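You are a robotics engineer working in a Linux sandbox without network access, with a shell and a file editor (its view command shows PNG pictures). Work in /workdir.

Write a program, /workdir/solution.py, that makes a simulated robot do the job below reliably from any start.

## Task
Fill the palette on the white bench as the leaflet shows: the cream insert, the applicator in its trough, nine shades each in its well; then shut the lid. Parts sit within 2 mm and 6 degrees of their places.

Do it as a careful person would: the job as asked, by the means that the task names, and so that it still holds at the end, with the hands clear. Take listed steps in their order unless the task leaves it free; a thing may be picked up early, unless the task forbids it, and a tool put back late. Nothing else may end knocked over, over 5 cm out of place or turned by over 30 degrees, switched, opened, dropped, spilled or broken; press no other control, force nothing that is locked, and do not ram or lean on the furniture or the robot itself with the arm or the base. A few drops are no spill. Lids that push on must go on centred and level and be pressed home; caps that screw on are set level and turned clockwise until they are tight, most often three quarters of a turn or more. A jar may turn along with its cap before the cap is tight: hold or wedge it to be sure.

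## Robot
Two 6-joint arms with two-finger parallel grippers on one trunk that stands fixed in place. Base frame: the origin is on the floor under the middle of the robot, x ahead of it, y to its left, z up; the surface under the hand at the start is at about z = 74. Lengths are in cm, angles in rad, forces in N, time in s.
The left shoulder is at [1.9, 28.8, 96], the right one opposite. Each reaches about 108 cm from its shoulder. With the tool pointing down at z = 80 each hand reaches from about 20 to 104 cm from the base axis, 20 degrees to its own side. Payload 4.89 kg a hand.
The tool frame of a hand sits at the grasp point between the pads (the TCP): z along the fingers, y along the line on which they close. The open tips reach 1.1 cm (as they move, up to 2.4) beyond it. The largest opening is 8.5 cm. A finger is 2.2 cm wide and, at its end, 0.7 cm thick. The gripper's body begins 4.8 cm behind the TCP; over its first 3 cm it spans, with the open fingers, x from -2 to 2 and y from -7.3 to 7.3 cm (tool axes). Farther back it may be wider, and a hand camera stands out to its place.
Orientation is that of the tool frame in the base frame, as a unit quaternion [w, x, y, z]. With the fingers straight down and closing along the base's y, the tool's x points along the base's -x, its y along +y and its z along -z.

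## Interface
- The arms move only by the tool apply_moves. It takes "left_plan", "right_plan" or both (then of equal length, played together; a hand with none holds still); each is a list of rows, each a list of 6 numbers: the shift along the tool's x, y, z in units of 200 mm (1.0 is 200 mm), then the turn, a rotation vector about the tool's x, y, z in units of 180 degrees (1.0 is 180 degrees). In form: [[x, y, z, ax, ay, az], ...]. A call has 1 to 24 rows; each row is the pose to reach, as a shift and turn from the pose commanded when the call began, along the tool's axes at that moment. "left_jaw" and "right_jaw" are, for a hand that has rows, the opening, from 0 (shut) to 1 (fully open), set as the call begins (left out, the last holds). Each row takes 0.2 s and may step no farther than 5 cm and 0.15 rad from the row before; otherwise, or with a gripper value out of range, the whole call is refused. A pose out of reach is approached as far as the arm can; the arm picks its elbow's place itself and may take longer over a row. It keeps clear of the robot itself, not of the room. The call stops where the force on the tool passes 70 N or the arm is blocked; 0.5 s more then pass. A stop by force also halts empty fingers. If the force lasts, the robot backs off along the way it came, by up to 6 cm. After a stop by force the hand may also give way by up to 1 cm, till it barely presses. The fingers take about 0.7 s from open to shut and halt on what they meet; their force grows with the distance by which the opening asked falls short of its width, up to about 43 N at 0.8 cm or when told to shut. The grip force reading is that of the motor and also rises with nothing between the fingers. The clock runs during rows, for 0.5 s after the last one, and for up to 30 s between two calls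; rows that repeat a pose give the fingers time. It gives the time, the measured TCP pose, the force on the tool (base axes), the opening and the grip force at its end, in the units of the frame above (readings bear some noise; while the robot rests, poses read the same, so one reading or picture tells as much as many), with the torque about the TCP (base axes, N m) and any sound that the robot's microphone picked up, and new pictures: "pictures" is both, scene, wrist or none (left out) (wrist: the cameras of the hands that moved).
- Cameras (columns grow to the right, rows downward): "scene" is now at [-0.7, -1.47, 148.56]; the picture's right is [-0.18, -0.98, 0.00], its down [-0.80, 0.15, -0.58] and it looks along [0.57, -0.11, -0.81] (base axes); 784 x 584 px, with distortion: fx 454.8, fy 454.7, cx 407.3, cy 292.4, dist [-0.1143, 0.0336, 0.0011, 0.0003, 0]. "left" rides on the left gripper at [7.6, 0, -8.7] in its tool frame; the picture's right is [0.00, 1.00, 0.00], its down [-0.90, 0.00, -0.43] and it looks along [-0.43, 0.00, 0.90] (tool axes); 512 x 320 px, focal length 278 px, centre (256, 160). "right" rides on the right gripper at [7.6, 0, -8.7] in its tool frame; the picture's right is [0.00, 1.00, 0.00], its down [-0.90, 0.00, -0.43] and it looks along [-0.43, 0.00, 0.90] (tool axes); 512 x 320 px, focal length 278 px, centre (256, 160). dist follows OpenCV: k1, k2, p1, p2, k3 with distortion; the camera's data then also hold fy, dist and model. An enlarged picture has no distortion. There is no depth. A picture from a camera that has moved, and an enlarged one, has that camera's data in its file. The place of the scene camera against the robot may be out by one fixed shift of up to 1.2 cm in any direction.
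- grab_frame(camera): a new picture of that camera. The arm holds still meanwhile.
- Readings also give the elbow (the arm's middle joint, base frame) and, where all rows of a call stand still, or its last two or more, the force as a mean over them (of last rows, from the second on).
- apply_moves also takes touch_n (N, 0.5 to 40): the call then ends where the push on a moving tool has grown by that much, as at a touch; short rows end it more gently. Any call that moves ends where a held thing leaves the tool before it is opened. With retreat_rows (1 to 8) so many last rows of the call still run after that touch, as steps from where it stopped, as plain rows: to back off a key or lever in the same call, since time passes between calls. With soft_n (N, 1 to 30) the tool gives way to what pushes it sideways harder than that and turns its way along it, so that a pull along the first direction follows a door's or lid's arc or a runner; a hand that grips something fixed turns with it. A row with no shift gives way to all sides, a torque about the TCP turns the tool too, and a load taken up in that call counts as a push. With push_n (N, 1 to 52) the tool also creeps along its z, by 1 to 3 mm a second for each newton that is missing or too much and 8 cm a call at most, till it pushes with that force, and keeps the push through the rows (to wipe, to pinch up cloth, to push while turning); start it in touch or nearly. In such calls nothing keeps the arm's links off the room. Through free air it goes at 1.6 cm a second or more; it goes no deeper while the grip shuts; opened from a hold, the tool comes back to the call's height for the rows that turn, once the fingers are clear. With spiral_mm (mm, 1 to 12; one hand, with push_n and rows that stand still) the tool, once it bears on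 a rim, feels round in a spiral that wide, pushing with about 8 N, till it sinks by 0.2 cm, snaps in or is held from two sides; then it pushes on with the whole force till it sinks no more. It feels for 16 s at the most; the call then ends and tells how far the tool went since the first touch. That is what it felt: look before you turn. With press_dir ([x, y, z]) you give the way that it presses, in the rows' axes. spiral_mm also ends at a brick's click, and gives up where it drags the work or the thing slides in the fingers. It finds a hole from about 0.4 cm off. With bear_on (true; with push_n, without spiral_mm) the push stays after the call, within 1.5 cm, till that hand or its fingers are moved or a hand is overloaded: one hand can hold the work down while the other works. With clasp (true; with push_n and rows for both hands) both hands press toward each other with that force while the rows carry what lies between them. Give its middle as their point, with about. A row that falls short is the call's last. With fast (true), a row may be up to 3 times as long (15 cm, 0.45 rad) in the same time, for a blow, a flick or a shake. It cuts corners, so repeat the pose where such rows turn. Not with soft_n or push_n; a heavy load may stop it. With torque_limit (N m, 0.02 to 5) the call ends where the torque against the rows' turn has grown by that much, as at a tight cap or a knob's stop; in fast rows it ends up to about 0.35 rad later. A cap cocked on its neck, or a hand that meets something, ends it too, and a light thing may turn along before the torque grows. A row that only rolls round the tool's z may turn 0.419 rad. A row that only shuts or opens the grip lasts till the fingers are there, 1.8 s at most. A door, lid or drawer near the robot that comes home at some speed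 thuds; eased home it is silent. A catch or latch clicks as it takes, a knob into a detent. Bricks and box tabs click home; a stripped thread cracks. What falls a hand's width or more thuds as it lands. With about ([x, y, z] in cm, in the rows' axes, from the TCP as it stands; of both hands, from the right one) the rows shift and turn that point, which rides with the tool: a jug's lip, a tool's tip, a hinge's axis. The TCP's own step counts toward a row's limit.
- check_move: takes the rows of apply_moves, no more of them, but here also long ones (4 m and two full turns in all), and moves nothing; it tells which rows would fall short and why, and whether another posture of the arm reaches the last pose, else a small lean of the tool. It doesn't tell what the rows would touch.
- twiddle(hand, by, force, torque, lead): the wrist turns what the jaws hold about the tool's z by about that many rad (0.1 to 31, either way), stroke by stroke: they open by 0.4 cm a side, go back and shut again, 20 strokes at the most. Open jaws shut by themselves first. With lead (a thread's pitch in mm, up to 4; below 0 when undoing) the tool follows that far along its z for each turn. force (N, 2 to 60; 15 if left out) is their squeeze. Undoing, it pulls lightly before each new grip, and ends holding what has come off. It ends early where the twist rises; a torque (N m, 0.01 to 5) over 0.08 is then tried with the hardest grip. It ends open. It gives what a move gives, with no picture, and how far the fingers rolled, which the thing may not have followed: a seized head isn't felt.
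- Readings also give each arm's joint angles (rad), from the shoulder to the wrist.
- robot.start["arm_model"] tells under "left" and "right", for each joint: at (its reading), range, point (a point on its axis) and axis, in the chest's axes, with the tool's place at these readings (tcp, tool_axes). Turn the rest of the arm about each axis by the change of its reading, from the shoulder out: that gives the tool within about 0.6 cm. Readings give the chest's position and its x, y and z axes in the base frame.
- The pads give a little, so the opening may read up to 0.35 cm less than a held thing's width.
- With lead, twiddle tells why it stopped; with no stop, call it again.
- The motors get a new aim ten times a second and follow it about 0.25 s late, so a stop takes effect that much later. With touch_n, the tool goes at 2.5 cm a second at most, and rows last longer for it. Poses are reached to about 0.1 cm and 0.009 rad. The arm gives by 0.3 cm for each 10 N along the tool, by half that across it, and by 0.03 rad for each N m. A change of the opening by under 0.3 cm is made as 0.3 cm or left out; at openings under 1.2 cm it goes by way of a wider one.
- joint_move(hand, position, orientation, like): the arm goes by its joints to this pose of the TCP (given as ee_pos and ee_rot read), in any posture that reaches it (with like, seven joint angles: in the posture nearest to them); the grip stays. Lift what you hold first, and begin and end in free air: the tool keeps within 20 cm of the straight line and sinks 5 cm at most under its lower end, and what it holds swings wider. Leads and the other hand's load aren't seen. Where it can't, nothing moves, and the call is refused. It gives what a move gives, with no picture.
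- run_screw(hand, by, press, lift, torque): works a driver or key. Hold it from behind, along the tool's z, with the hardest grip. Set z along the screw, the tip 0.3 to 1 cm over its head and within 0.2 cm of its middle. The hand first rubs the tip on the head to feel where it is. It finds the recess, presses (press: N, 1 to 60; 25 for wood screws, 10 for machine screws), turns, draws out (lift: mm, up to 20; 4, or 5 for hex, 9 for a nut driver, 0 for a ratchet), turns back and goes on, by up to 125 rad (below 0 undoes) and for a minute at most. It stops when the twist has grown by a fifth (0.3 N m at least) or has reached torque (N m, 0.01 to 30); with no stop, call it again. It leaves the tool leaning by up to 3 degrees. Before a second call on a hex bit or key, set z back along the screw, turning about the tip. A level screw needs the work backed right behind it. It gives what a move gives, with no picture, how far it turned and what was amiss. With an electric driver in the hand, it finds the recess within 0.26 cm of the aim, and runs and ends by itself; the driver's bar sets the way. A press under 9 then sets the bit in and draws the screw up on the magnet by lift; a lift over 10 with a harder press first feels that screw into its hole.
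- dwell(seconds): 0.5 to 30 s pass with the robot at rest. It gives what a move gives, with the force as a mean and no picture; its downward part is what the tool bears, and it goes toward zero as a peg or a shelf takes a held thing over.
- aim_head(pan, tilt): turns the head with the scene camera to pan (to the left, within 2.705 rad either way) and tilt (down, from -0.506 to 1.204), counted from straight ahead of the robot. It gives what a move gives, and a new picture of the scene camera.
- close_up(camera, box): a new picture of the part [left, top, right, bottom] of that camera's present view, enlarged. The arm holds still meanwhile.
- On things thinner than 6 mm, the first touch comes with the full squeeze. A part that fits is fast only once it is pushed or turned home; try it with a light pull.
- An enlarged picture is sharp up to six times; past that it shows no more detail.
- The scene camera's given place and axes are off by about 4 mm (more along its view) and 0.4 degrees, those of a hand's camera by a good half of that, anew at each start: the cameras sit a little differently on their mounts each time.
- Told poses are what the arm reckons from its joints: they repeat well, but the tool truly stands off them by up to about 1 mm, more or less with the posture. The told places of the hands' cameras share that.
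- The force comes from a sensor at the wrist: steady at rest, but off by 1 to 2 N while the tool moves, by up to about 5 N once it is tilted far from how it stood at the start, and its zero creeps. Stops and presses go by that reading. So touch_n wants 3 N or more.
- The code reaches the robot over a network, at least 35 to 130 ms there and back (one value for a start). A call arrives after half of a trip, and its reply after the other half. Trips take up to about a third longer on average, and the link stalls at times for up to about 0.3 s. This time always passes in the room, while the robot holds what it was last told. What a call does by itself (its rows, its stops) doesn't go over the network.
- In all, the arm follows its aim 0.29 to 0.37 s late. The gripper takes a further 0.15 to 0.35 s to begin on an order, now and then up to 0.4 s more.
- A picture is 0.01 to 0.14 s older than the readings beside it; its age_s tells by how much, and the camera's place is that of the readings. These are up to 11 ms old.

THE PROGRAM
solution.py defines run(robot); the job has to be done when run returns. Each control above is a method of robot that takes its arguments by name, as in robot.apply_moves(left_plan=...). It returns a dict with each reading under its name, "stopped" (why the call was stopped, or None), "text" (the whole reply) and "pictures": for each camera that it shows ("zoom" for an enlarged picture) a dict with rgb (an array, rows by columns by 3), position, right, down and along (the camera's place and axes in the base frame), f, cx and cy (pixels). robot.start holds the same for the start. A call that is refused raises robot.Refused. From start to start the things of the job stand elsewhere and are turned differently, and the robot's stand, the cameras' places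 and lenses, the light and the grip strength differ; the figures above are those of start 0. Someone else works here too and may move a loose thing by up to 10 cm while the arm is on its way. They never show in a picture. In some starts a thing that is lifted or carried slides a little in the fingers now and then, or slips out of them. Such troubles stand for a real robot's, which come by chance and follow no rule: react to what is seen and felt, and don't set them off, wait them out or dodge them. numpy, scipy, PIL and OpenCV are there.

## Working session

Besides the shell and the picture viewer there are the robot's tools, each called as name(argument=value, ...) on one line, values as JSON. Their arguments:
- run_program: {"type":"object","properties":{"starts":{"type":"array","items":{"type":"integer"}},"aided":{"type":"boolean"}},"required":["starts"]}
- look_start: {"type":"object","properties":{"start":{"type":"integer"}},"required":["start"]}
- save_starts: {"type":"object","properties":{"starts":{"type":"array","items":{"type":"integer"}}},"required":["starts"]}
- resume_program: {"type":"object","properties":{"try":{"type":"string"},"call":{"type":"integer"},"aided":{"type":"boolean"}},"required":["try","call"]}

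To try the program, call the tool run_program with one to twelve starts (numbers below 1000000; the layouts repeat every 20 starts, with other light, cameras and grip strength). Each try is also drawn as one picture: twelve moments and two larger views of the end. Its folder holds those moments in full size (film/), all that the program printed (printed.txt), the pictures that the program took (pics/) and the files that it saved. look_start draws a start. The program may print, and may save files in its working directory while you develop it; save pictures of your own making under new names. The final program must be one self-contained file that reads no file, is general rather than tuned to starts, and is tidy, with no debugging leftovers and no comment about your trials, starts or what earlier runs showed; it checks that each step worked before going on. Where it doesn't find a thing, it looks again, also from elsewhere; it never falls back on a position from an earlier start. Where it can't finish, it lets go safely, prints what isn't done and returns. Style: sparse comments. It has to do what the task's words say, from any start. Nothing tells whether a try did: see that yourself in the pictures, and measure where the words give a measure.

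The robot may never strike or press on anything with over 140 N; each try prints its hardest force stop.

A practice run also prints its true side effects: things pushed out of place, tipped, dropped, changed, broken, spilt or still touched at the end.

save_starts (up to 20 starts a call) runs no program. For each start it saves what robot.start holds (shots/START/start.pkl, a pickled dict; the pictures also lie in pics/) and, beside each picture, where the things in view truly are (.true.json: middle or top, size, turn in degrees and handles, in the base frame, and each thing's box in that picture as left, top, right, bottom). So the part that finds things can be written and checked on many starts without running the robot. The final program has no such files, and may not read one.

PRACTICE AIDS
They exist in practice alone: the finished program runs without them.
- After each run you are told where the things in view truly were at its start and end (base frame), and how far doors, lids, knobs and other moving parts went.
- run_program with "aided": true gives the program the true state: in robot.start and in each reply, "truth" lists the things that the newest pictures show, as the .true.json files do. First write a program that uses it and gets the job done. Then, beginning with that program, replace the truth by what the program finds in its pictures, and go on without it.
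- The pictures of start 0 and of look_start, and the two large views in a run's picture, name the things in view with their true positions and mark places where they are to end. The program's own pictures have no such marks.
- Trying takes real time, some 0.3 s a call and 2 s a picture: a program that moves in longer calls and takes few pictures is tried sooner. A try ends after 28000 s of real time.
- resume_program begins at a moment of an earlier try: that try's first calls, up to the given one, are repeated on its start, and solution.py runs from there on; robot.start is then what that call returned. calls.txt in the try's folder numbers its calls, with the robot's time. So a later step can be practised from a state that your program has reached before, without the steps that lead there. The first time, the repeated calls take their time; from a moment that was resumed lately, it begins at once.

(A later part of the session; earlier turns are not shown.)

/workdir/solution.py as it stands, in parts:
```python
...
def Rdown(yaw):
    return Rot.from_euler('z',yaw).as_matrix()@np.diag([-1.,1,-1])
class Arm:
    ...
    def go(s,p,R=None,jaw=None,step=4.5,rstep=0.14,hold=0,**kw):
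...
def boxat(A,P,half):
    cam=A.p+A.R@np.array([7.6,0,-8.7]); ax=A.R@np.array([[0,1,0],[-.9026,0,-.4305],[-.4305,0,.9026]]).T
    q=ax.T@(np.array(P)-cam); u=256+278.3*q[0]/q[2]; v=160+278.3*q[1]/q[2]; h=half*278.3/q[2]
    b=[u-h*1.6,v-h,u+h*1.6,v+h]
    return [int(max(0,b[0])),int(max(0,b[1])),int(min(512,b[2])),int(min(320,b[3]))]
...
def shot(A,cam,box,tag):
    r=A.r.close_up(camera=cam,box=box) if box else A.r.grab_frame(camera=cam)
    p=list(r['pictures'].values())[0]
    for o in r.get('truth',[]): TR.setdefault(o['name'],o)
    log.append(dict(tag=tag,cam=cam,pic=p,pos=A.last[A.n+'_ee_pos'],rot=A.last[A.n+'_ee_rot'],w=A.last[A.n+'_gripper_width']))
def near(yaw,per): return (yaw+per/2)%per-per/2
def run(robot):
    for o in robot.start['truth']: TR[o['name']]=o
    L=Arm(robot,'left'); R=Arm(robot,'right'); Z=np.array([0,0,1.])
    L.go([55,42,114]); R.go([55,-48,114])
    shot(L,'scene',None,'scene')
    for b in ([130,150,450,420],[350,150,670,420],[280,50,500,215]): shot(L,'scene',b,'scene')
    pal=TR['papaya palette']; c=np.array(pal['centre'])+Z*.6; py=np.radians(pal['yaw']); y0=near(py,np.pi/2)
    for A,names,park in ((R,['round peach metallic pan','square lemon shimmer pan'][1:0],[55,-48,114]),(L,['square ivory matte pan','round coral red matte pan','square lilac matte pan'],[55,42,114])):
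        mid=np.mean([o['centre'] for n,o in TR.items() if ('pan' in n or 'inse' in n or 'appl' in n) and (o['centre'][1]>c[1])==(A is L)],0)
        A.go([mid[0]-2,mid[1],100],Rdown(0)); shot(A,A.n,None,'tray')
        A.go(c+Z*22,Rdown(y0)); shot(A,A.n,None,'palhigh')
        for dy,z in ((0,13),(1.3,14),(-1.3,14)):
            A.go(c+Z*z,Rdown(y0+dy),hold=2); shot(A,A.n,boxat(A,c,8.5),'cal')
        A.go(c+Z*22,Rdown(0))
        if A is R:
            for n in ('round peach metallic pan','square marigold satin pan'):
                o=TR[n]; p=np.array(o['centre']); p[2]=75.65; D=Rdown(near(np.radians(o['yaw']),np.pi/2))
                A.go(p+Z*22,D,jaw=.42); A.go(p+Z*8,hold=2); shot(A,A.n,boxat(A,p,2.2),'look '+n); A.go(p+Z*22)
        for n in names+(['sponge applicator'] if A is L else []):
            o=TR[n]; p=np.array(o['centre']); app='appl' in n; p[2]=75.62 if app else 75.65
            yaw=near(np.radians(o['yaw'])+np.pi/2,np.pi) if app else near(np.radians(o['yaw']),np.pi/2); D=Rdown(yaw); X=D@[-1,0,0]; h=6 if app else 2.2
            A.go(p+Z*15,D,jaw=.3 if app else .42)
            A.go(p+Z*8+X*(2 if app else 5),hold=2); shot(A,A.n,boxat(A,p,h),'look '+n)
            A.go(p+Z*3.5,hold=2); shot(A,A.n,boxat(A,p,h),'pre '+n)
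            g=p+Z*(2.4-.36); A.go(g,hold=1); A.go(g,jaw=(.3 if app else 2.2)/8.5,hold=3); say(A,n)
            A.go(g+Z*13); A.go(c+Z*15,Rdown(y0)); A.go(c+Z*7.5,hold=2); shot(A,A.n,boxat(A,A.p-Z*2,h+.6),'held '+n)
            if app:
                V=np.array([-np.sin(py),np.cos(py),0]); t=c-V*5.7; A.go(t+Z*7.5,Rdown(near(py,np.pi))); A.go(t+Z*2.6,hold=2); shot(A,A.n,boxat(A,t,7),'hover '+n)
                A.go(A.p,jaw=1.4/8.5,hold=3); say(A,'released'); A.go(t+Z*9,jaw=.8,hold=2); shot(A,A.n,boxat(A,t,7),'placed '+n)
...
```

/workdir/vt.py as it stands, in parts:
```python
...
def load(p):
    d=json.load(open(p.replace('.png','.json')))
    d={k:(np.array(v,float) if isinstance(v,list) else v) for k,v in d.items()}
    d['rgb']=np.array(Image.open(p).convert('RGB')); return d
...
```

View /workdir/pics/m1.png

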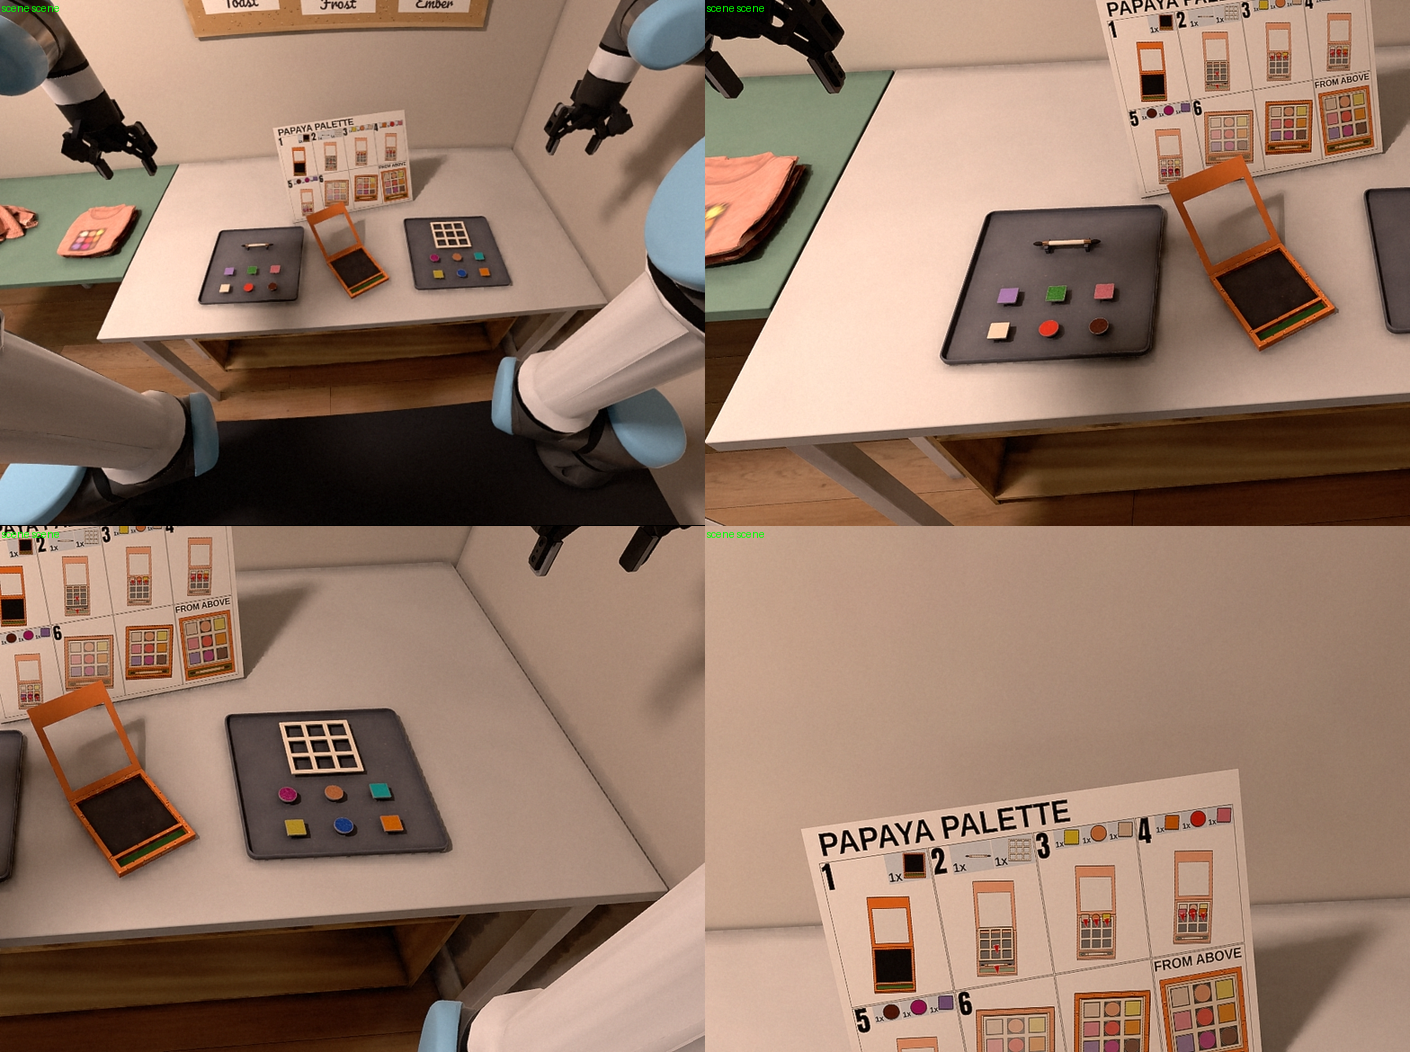

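View /workdir/pics/m.png

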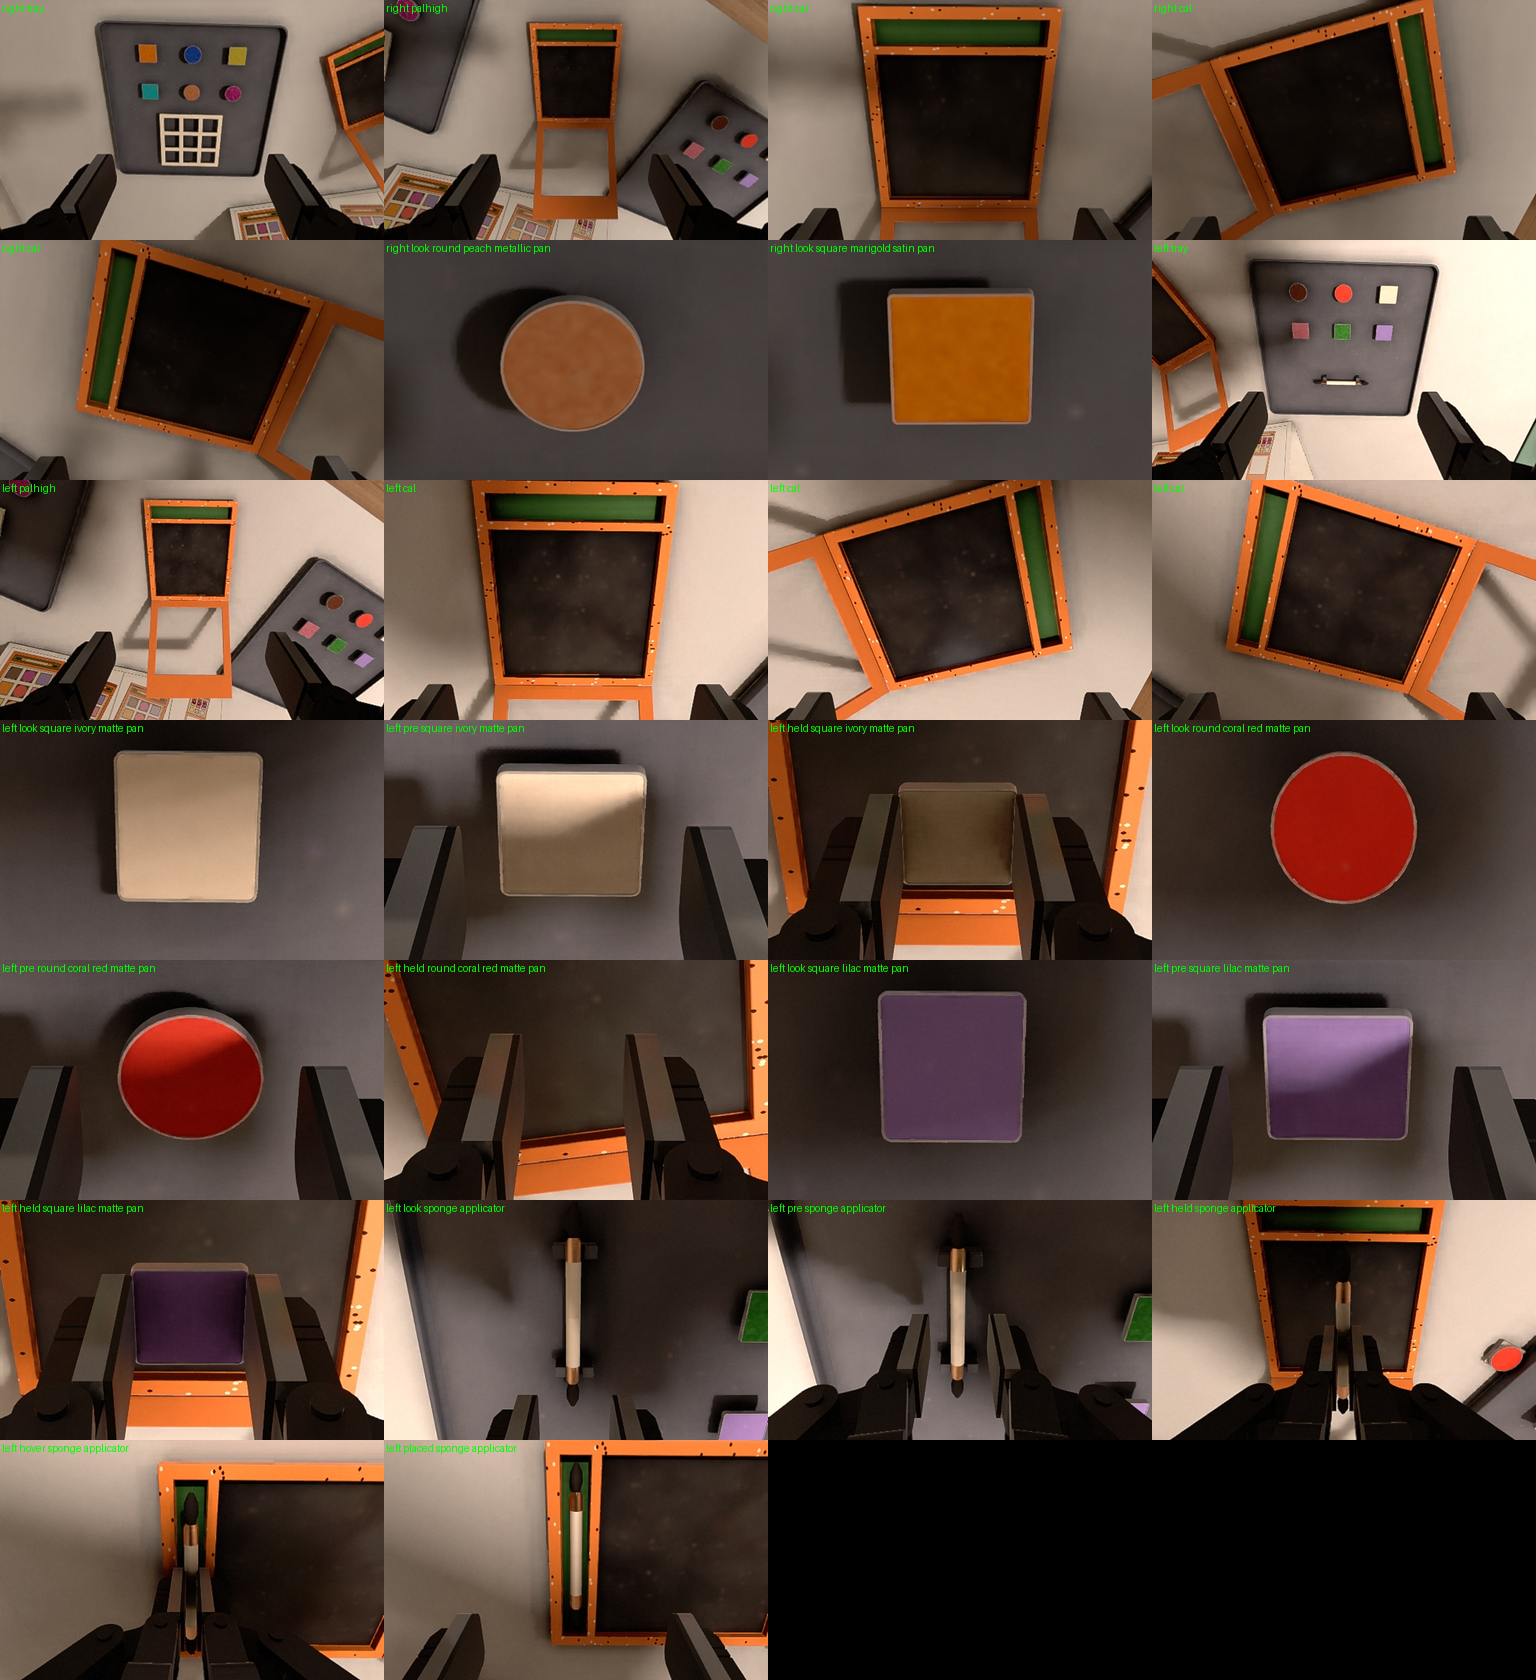

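```bash
cd /workdir && grep -n -i -E "left the tool|stop|heard|thud" runs/010_start*/calls.txt | cut -c1-260 | head -30; head -5 runs/010_start15/calls.txt | cut -c1-300; cat > dump10b.py <<'E'
import pickle,sys,numpy as np
from PIL import Image, ImageDraw
ims=[]
for s in (2,5,6,7,10):
  log,TR=pickle.load(open(f'runs/010_start{s}/log.pkl','rb'))
  for l in log:
    if l['tag'].startswith('held'):
      im=Image.fromarray(l['pic']['rgb']); im=im.resize((int(im.width*.7),int(im.height*.7)),Image.LANCZOS); ImageDraw.Draw(im).text((2,2),f"{s} {l['tag']} {l['w']}",fill=(0,255,0)); ims.append(im)
cols=4
w=max(i.width for i in ims); h=max(i.height for i in ims)
W=Image.new('RGB',(w*cols,h*((len(ims)+cols-1)//cols)))
for k,i in enumerate(ims): W.paste(i,((k%cols)*w,(k//cols)*h))
W.save('pics/m.png')
E
python3 dump10b.py
```

```text
1 2.3 s apply_moves
2 3.7 s apply_moves
3 3.8 s grab_frame
4 3.9 s close_up
5 4.0 s close_up
```

View /workdir/pics/m.png

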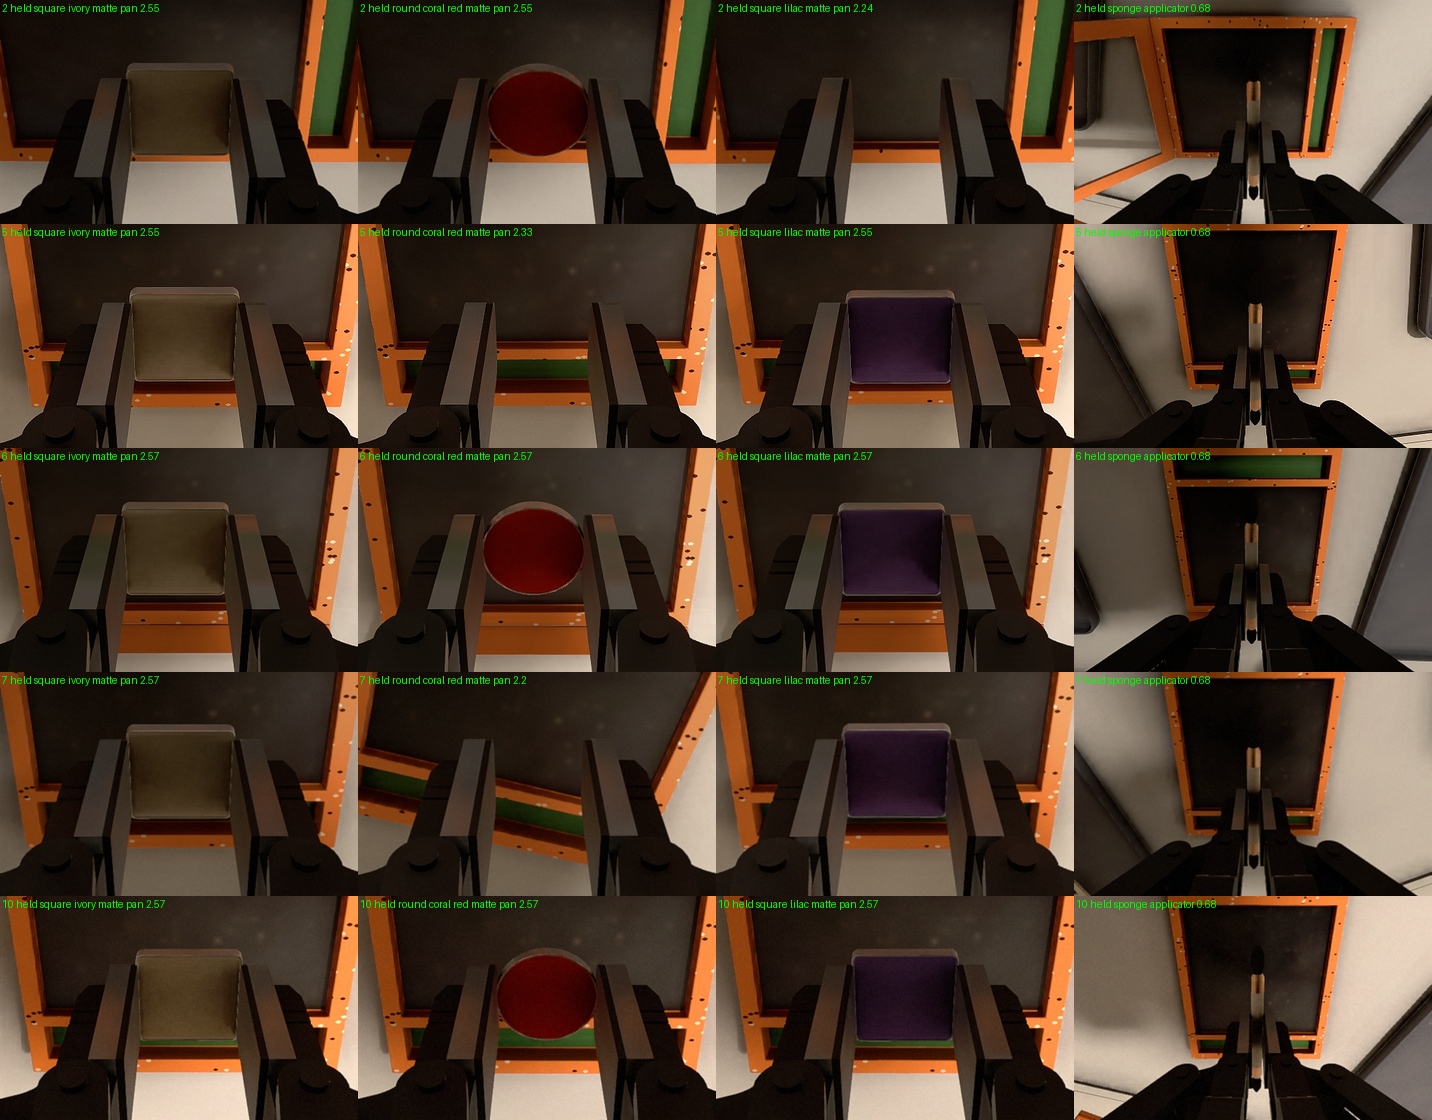

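```bash
cd /workdir && cp solution.py collect10.py && python3 - <<'E'
src=open('collect10.py').read()
head=src[:src.index('def run(robot):')]
open('exphead.py','w').write(head)
open('solution.py','w').write(head+'''def run(robot):
    for o in robot.start['truth']: TR[o['name']]=o
    L=Arm(robot,'left'); R=Arm(robot,'right'); Z=np.array([0,0,1.])
    L.go([55,42,114]); R.go([55,-48,114]); shot(L,'scene',None,'scene')
    for A,keys,park in ((L,['ivory','coral','lilac','cocoa','fern'],[55,42,114]),(R,['lemon','cobalt','marigold','peach','lagoon'],[55,-48,114])):
        for k in keys:
            n=[q for q in TR if k in q][0]; o=TR[n]; p=np.array(o['centre']); p[2]=75.65
            yaw=near(np.radians(o['yaw']),np.pi/2); D=Rdown(yaw); X=D@[-1,0,0]
            A.go(p+Z*15,D,jaw=.42); A.go(p+Z*3.5,hold=2); shot(A,A.n,boxat(A,p,2.2),'pre '+n)
            g=p+Z*(2.4-.6); A.go(g,hold=1); r=A.go(g,jaw=2.2/8.5,hold=3); out=[k,r[A.n+'_gripper_width'],r[A.n+'_grip_force']]
            shot(A,A.n,boxat(A,A.p-Z*2,2.6),'grip '+n)
            lost=False
            for i,q in enumerate((g+Z*2.2,g+Z*2.2-X*18,g+Z*2.2)):
                r=A.go(q,hold=1); out.append((r[A.n+'_gripper_width'],(r['stopped'] or '')[:20]))
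                if r[A.n+'_gripper_width']<2.45: lost=True; break
            shot(A,A.n,boxat(A,A.p-Z*2,2.6),'held '+n); print(*out)
            if not lost: A.go(g+Z*.06,hold=1)
            A.go(A.p,jaw=.42,hold=2); A.go(A.p+Z*13)
        A.go(park,Rdown(0),jaw=1)
    pickle.dump((log,TR),open('log.pkl','wb'))
''')
E
```

```text
(no output)
```

run_program(starts=[2,5,7,15], aided=true)

```text
start 2: the program ran to its end; ended at 168 s after 134 calls; force stops 0; side effects: none; picture: runs/011_start2/film.png
truly, at the start (base frame, cm): papaya palette middle [70.0, -5.7, 74.6], turned -154.0 degrees; nine well insert middle [73.1, -32.1, 75.4], turned -83.0 degrees; square ivory matte pan middle [56.5, 29.0, 75.5], turned -83.0 degrees; round peach metallic pan middle [63.8, -33.3, 75.5], turned -83.0 degrees; square lemon shimmer pan middle [57.0, -27.3, 75.5], turned -83.0 degrees; square pink metallic pan middle [64.1, 16.2, 75.5], turned -83.0 degrees; round coral red matte pan middle [57.3, 22.2, 75.5], turned -83.0 degrees; square marigold satin pan middle [58.7, -40.8, 75.5], turned -83.0 degrees; square lilac matte pan middle [62.4, 29.7, 75.5], turned -83.0 degrees; round berry glitter pan middle [63.0, -26.5, 75.5], turned -83.0 degrees; round cocoa satin pan middle [58.1, 15.5, 75.5], turned -83.0 degrees; sponge applicator middle [72.8, 24.1, 75.6], turned -173.0 degrees; square lagoon matte pan middle [64.7, -40.0, 75.5], turned -83.0 degrees; right eyeshadow tray middle [67.4, -32.8, 74.6], turned -83.0 degrees; round cobalt metallic pan middle [57.9, -34.1, 75.5], turned -83.0 degrees; papaya palette lid middle [75.7, -17.4, 79.7], turned to 140.0 degrees (shut 0.0, open 140.0)
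truly, at the end (base frame, cm): papaya palette middle [70.0, -5.7, 74.6], turned -154.0 degrees; nine well insert middle [73.1, -32.1, 75.4], turned -83.0 degrees; square ivory matte pan middle [56.5, 29.0, 75.5], turned -83.0 degrees; round peach metallic pan middle [63.8, -33.3, 75.5], turned -83.0 degrees; square lemon shimmer pan middle [57.0, -27.3, 75.5], turned -83.0 degrees; square pink metallic pan middle [64.1, 16.2, 75.5], turned -83.0 degrees; round coral red matte pan middle [57.3, 22.2, 75.5], turned -83.0 degrees; square marigold satin pan middle [58.7, -40.9, 75.5], turned -83.0 degrees; square lilac matte pan middle [62.4, 29.7, 75.5], turned -83.0 degrees; round berry glitter pan middle [63.0, -26.5, 75.5], turned -83.0 degrees; round cocoa satin pan middle [58.1, 15.5, 75.5], turned -83.0 degrees; sponge applicator middle [72.8, 24.1, 75.6], turned -173.0 degrees; square lagoon matte pan middle [65.3, -41.7, 75.1], turned -79.0 degrees; round cobalt metallic pan middle [57.9, -34.1, 75.5], turned -83.0 degrees; square fern shimmer pan middle [63.3, 22.9, 75.5], turned -83.0 degrees; right eyeshadow tray middle [67.4, -32.8, 74.6], turned -83.0 degrees
truly, parts that move: papaya palette lid turns from 0 (shut) to 140 (open) degrees: 140 at the start, 140 to 140 on the way, 140 at the end
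ivory 2.55 18.4 (2.55, '') (2.55, '') (2.55, '')
coral 2.55 18.3 (2.55, '') (2.55, '') (2.55, '')
lilac 2.55 18.6 (2.55, '') (2.55, '') (2.55, '')
cocoa 2.55 19.0 (2.55, '') (2.55, '') (2.55, '')
fern 2.55 18.3 (2.55, '') (2.55, '') (2.55, '')
lemon 2.55 19.0 (2.55, '') (2.55, '') (2.55, '')
cobalt 2.55 18.9 (2.55, '') (2.55, '') (2.55, '')
marigold 2.55 18.4 (2.55, '') (2.55, '') (2.55, '')
peach 2.55 18.5 (2.55, '') (2.55, '') (2.55, '')
lagoon 2.6 18.8 (2.6, '') (2.6, '') (2.24, 'stopped in row 5 (ri')

start 5: the program ran to its end; ended at 169 s after 135 calls; force stops 0; side effects: none; picture: runs/011_start5/film.png
truly, at the start (base frame, cm): papaya palette middle [65.7, -13.0, 74.6], turned 71.0 degrees; nine well insert middle [66.3, -40.0, 75.4], turned -99.0 degrees; square ivory matte pan middle [50.5, 22.4, 75.5], turned -95.0 degrees; round peach metallic pan middle [57.0, -38.6, 75.5], turned -99.0 degrees; square lemon shimmer pan middle [52.1, -31.0, 75.5], turned -99.0 degrees; square pink metallic pan middle [55.3, 8.3, 75.5], turned -95.0 degrees; round coral red matte pan middle [49.9, 15.6, 75.5], turned -95.0 degrees; square marigold satin pan middle [50.0, -44.4, 75.5], turned -99.0 degrees; square lilac matte pan middle [56.4, 21.9, 75.5], turned -95.0 degrees; round berry glitter pan middle [58.0, -31.9, 75.5], turned -99.0 degrees; round cocoa satin pan middle [49.4, 8.8, 75.5], turned -95.0 degrees; sponge applicator middle [65.5, 14.3, 75.6], turned 175.0 degrees; papaya palette lid middle [53.4, -8.8, 79.7], turned to 140.0 degrees (shut 0.0, open 140.0); square fern shimmer pan middle [55.9, 15.1, 75.5], turned -95.0 degrees; left eyeshadow tray middle [59.5, 14.8, 74.8], turned -95.0 degrees; square lagoon matte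 pan middle [56.0, -45.3, 75.5], turned -99.0 degrees
truly, at the end (base frame, cm): papaya palette middle [65.7, -13.0, 74.6], turned 71.0 degrees; nine well insert middle [66.3, -40.0, 75.4], turned -99.0 degrees; square ivory matte pan middle [50.5, 22.4, 75.5], turned -95.0 degrees; round peach metallic pan middle [57.0, -38.5, 75.5], turned -99.0 degrees; square lemon shimmer pan middle [52.1, -31.0, 75.5], turned -99.0 degrees; square pink metallic pan middle [55.3, 8.3, 75.5], turned -95.0 degrees; round coral red matte pan middle [50.0, 15.6, 75.5], turned -95.0 degrees; square marigold satin pan middle [50.3, -44.4, 75.5], turned -99.0 degrees; square lilac matte pan middle [56.5, 21.9, 75.5], turned -95.0 degrees; round berry glitter pan middle [58.0, -31.9, 75.5], turned -99.0 degrees; round cocoa satin pan middle [49.3, 8.8, 75.5], turned -95.0 degrees; sponge applicator middle [65.5, 14.3, 75.6], turned 175.0 degrees; square lagoon matte pan middle [56.0, -45.3, 75.5], turned -99.0 degrees; round cobalt metallic pan middle [51.0, -37.7, 75.5], turned -99.0 degrees; right eyeshadow tray middle [60.5, -39.1, 74.6], turned -99.0 degrees
truly, parts that move: papaya palette lid turns from 0 (shut) to 140 (open) degrees: 140 at the start, 140 to 140 on the way, 140 at the end
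ivory 2.55 18.9 (2.55, '') (2.55, '') (2.55, '')
coral 2.55 19.2 (2.55, '') (2.55, '') (2.55, '')
lilac 2.55 19.6 (2.55, '') (2.55, '') (2.55, '')
cocoa 2.55 19.9 (2.55, '') (2.55, '') (2.55, '')
fern 2.6 19.8 (2.6, '') (2.6, '') (2.6, '')
lemon 2.55 18.5 (2.55, '') (2.55, '') (2.55, '')
cobalt 2.55 18.9 (2.55, '') (2.55, '') (2.55, '')
marigold 2.55 18.8 (2.55, '') (2.55, '') (2.55, '')
peach 2.55 19.3 (2.55, '') (2.55, '') (2.55, '')
lagoon 2.55 19.8 (2.55, '') (2.55, '') (2.55, '')

start 7: the program ran to its end; ended at 154 s after 129 calls; force stops 0; side effects: none; picture: runs/011_start7/film.png
truly, at the start (base frame, cm): papaya palette middle [58.0, -12.7, 74.6], turned 60.0 degrees; nine well insert middle [62.5, -41.8, 75.4], turned -102.0 degrees; square ivory matte pan middle [48.1, 26.9, 75.5], turned -104.0 degrees; round peach metallic pan middle [53.3, -39.8, 75.5], turned -102.0 degrees; square lemon shimmer pan middle [48.9, -31.9, 75.5], turned -102.0 degrees; square pink metallic pan middle [50.6, 12.2, 75.5], turned -104.0 degrees; round coral red matte pan middle [46.4, 20.3, 75.5], turned -104.0 degrees; square marigold satin pan middle [46.0, -45.2, 75.5], turned -102.0 degrees; square lilac matte pan middle [53.9, 25.4, 75.5], turned -104.0 degrees; round berry glitter pan middle [54.7, -33.2, 75.5], turned -102.0 degrees; round cocoa satin pan middle [44.8, 13.7, 75.5], turned -104.0 degrees; sponge applicator middle [61.7, 16.5, 75.6], turned 166.0 degrees; papaya palette lid middle [46.8, -6.2, 79.7], turned to 140.0 degrees (shut 0.0, open 140.0); square lagoon matte pan middle [51.8, -46.4, 75.5], turned -102.0 degrees; right eyeshadow tray middle [56.8, -40.6, 74.6], turned -102.0 degrees; round cobalt metallic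 pan middle [47.4, -38.5, 75.5], turned -102.0 degrees
truly, at the end (base frame, cm): papaya palette middle [58.0, -12.7, 74.6], turned 60.0 degrees; nine well insert middle [62.6, -41.6, 75.4], turned -102.0 degrees; square ivory matte pan middle [48.1, 26.8, 75.5], turned -104.0 degrees; round peach metallic pan middle [53.4, -39.5, 75.5], turned -102.0 degrees; square lemon shimmer pan middle [48.9, -31.7, 75.5], turned -102.0 degrees; square pink metallic pan middle [50.6, 12.2, 75.5], turned -104.0 degrees; round coral red matte pan middle [46.4, 20.2, 75.5], turned -104.0 degrees; square marigold satin pan middle [48.5, -45.4, 74.6], turned -104.0 degrees; square lilac matte pan middle [53.9, 25.3, 75.5], turned -104.0 degrees; round berry glitter pan middle [54.9, -32.9, 75.5], turned -102.0 degrees; round cocoa satin pan middle [44.8, 13.7, 75.5], turned -104.0 degrees; sponge applicator middle [61.7, 16.5, 75.6], turned 166.0 degrees; square lagoon matte pan middle [51.4, -47.9, 75.1], turned -90.0 degrees; round cobalt metallic pan middle [49.4, -38.6, 75.0], turned -102.0 degrees; right eyeshadow tray middle [56.9, -40.3, 74.6], turned -102.0 degrees
truly, parts that move: papaya palette lid turns from 0 (shut) to 140 (open) degrees: 140 at the start, 140 to 140 on the way, 140 at the end
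ivory 2.57 19.0 (2.57, '') (2.57, '') (2.57, '')
coral 2.57 19.4 (2.57, '') (2.57, '') (2.57, '')
lilac 2.57 18.8 (2.57, '') (2.57, '') (2.57, '')
cocoa 2.57 19.0 (2.57, '') (2.57, '') (2.57, '')
fern 2.6 18.8 (2.6, '') (2.6, '') (2.6, '')
lemon 2.57 18.5 (2.57, '') (2.57, '') (2.57, '')
cobalt 2.57 18.5 (2.57, '') (2.57, '') (2.57, '')
marigold 2.57 18.9 (2.57, '') (2.57, '') (2.57, '')
peach 2.17 2.2 (2.08, 'stopped in row 2 (ri')
lagoon 2.23 0.9 (2.17, '')

start 15: the program ran to its end; ended at 165 s after 135 calls; force stops 0; side effects: none; picture: runs/011_start15/film.png
truly, at the start (base frame, cm): papaya palette middle [56.7, -2.5, 74.6], turned -62.0 degrees; nine well insert middle [68.0, -32.5, 75.4], turned -92.0 degrees; square ivory matte pan middle [52.7, 35.0, 75.5], turned -91.0 degrees; round peach metallic pan middle [58.6, -32.2, 75.5], turned -92.0 degrees; square lemon shimmer pan middle [52.8, -25.3, 75.5], turned -92.0 degrees; square pink metallic pan middle [58.3, 21.3, 75.5], turned -91.0 degrees; round coral red matte pan middle [52.5, 28.2, 75.5], turned -91.0 degrees; square marigold satin pan middle [52.5, -38.9, 75.5], turned -92.0 degrees; square lilac matte pan middle [58.7, 34.9, 75.5], turned -91.0 degrees; round berry glitter pan middle [58.8, -25.5, 75.5], turned -92.0 degrees; round cocoa satin pan middle [52.3, 21.4, 75.5], turned -91.0 degrees; sponge applicator middle [68.2, 27.8, 75.6], turned 179.0 degrees; papaya palette lid middle [68.1, 3.5, 79.7], turned to 140.0 degrees (shut 0.0, open 140.0); square lagoon matte pan middle [58.5, -39.0, 75.5], turned -92.0 degrees; square fern shimmer pan middle [58.5, 28.1, 75.5], turned -91.0 degrees; left eyeshadow tray middle [62.1, 28.0, 74.8], turned -91.0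 degrees
truly, at the end (base frame, cm): papaya palette middle [56.7, -2.5, 74.6], turned -62.0 degrees; nine well insert middle [68.0, -32.5, 75.4], turned -92.0 degrees; square ivory matte pan middle [52.6, 35.0, 75.5], turned -91.0 degrees; round peach metallic pan middle [58.7, -32.3, 75.5], turned -92.0 degrees; square lemon shimmer pan middle [52.8, -25.4, 75.5], turned -92.0 degrees; square pink metallic pan middle [58.3, 21.3, 75.5], turned -91.0 degrees; round coral red matte pan middle [52.5, 28.2, 75.5], turned -91.0 degrees; square marigold satin pan middle [52.4, -38.9, 75.5], turned -92.0 degrees; square lilac matte pan middle [58.6, 34.9, 75.5], turned -91.0 degrees; round berry glitter pan middle [58.8, -25.5, 75.5], turned -92.0 degrees; round cocoa satin pan middle [52.4, 21.5, 75.5], turned -91.0 degrees; sponge applicator middle [68.2, 27.8, 75.6], turned 179.0 degrees; square lagoon matte pan middle [58.5, -39.1, 75.5], turned -92.0 degrees; square fern shimmer pan middle [58.5, 28.1, 75.5], turned -91.0 degrees; round cobalt metallic pan middle [52.6, -32.2, 75.5], turned -92.0 degrees; left eyeshadow tray middle [62.1, 28.0, 74.8], turned -91.0 degrees
truly, parts that move: papaya palette lid turns from 0 (shut) to 140 (open) degrees: 140 at the start, 140 to 140 on the way, 140 at the end
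ivory 2.56 17.4 (2.56, '') (2.56, '') (2.56, '')
coral 2.56 17.1 (2.56, '') (2.56, '') (2.56, '')
lilac 2.56 18.0 (2.56, '') (2.56, '') (2.56, '')
cocoa 2.56 17.0 (2.56, '') (2.56, '') (2.56, '')
fern 2.56 17.6 (2.56, '') (2.56, '') (2.56, '')
lemon 2.56 16.5 (2.56, '') (2.56, '') (2.56, '')
cobalt 2.56 17.8 (2.56, '') (2.56, '') (2.56, '')
marigold 2.6 17.5 (2.6, '') (2.6, '') (2.6, '')
peach 2.56 16.9 (2.56, '') (2.56, '') (2.56, '')
lagoon 2.56 17.5 (2.56, '') (2.56, '') (2.56, '')
```

```bash
cd /workdir && cat > dumpl.py <<'E'
import pickle,sys,numpy as np
from PIL import Image, ImageDraw
ims=[]
for spec in sys.argv[3:]:
  run,keys=spec.split(':')
  log,TR=pickle.load(open(f'runs/{run}/log.pkl','rb'))
  for l in log:
    if any(k in l['tag'] for k in keys.split(',')):
      sc=float(sys.argv[2]); im=Image.fromarray(l['pic']['rgb']); im=im.resize((int(im.width*sc),int(im.height*sc)),Image.LANCZOS); ImageDraw.Draw(im).text((2,2),f"{run} {l['tag']} {l['w']}",fill=(0,255,0)); ims.append(im)
cols=int(sys.argv[1])
w=max(i.width for i in ims); h=max(i.height for i in ims)
W=Image.new('RGB',(w*cols,h*((len(ims)+cols-1)//cols)))
for k,i in enumerate(ims): W.paste(i,((k%cols)*w,(k//cols)*h))
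W.save('pics/m.png')
E
python3 dumpl.py 3 0.7 011_start7:cobalt,marigold,peach,lagoon 011_start2:lagoon 011_start5:marigold
```

```text
(no output)
```

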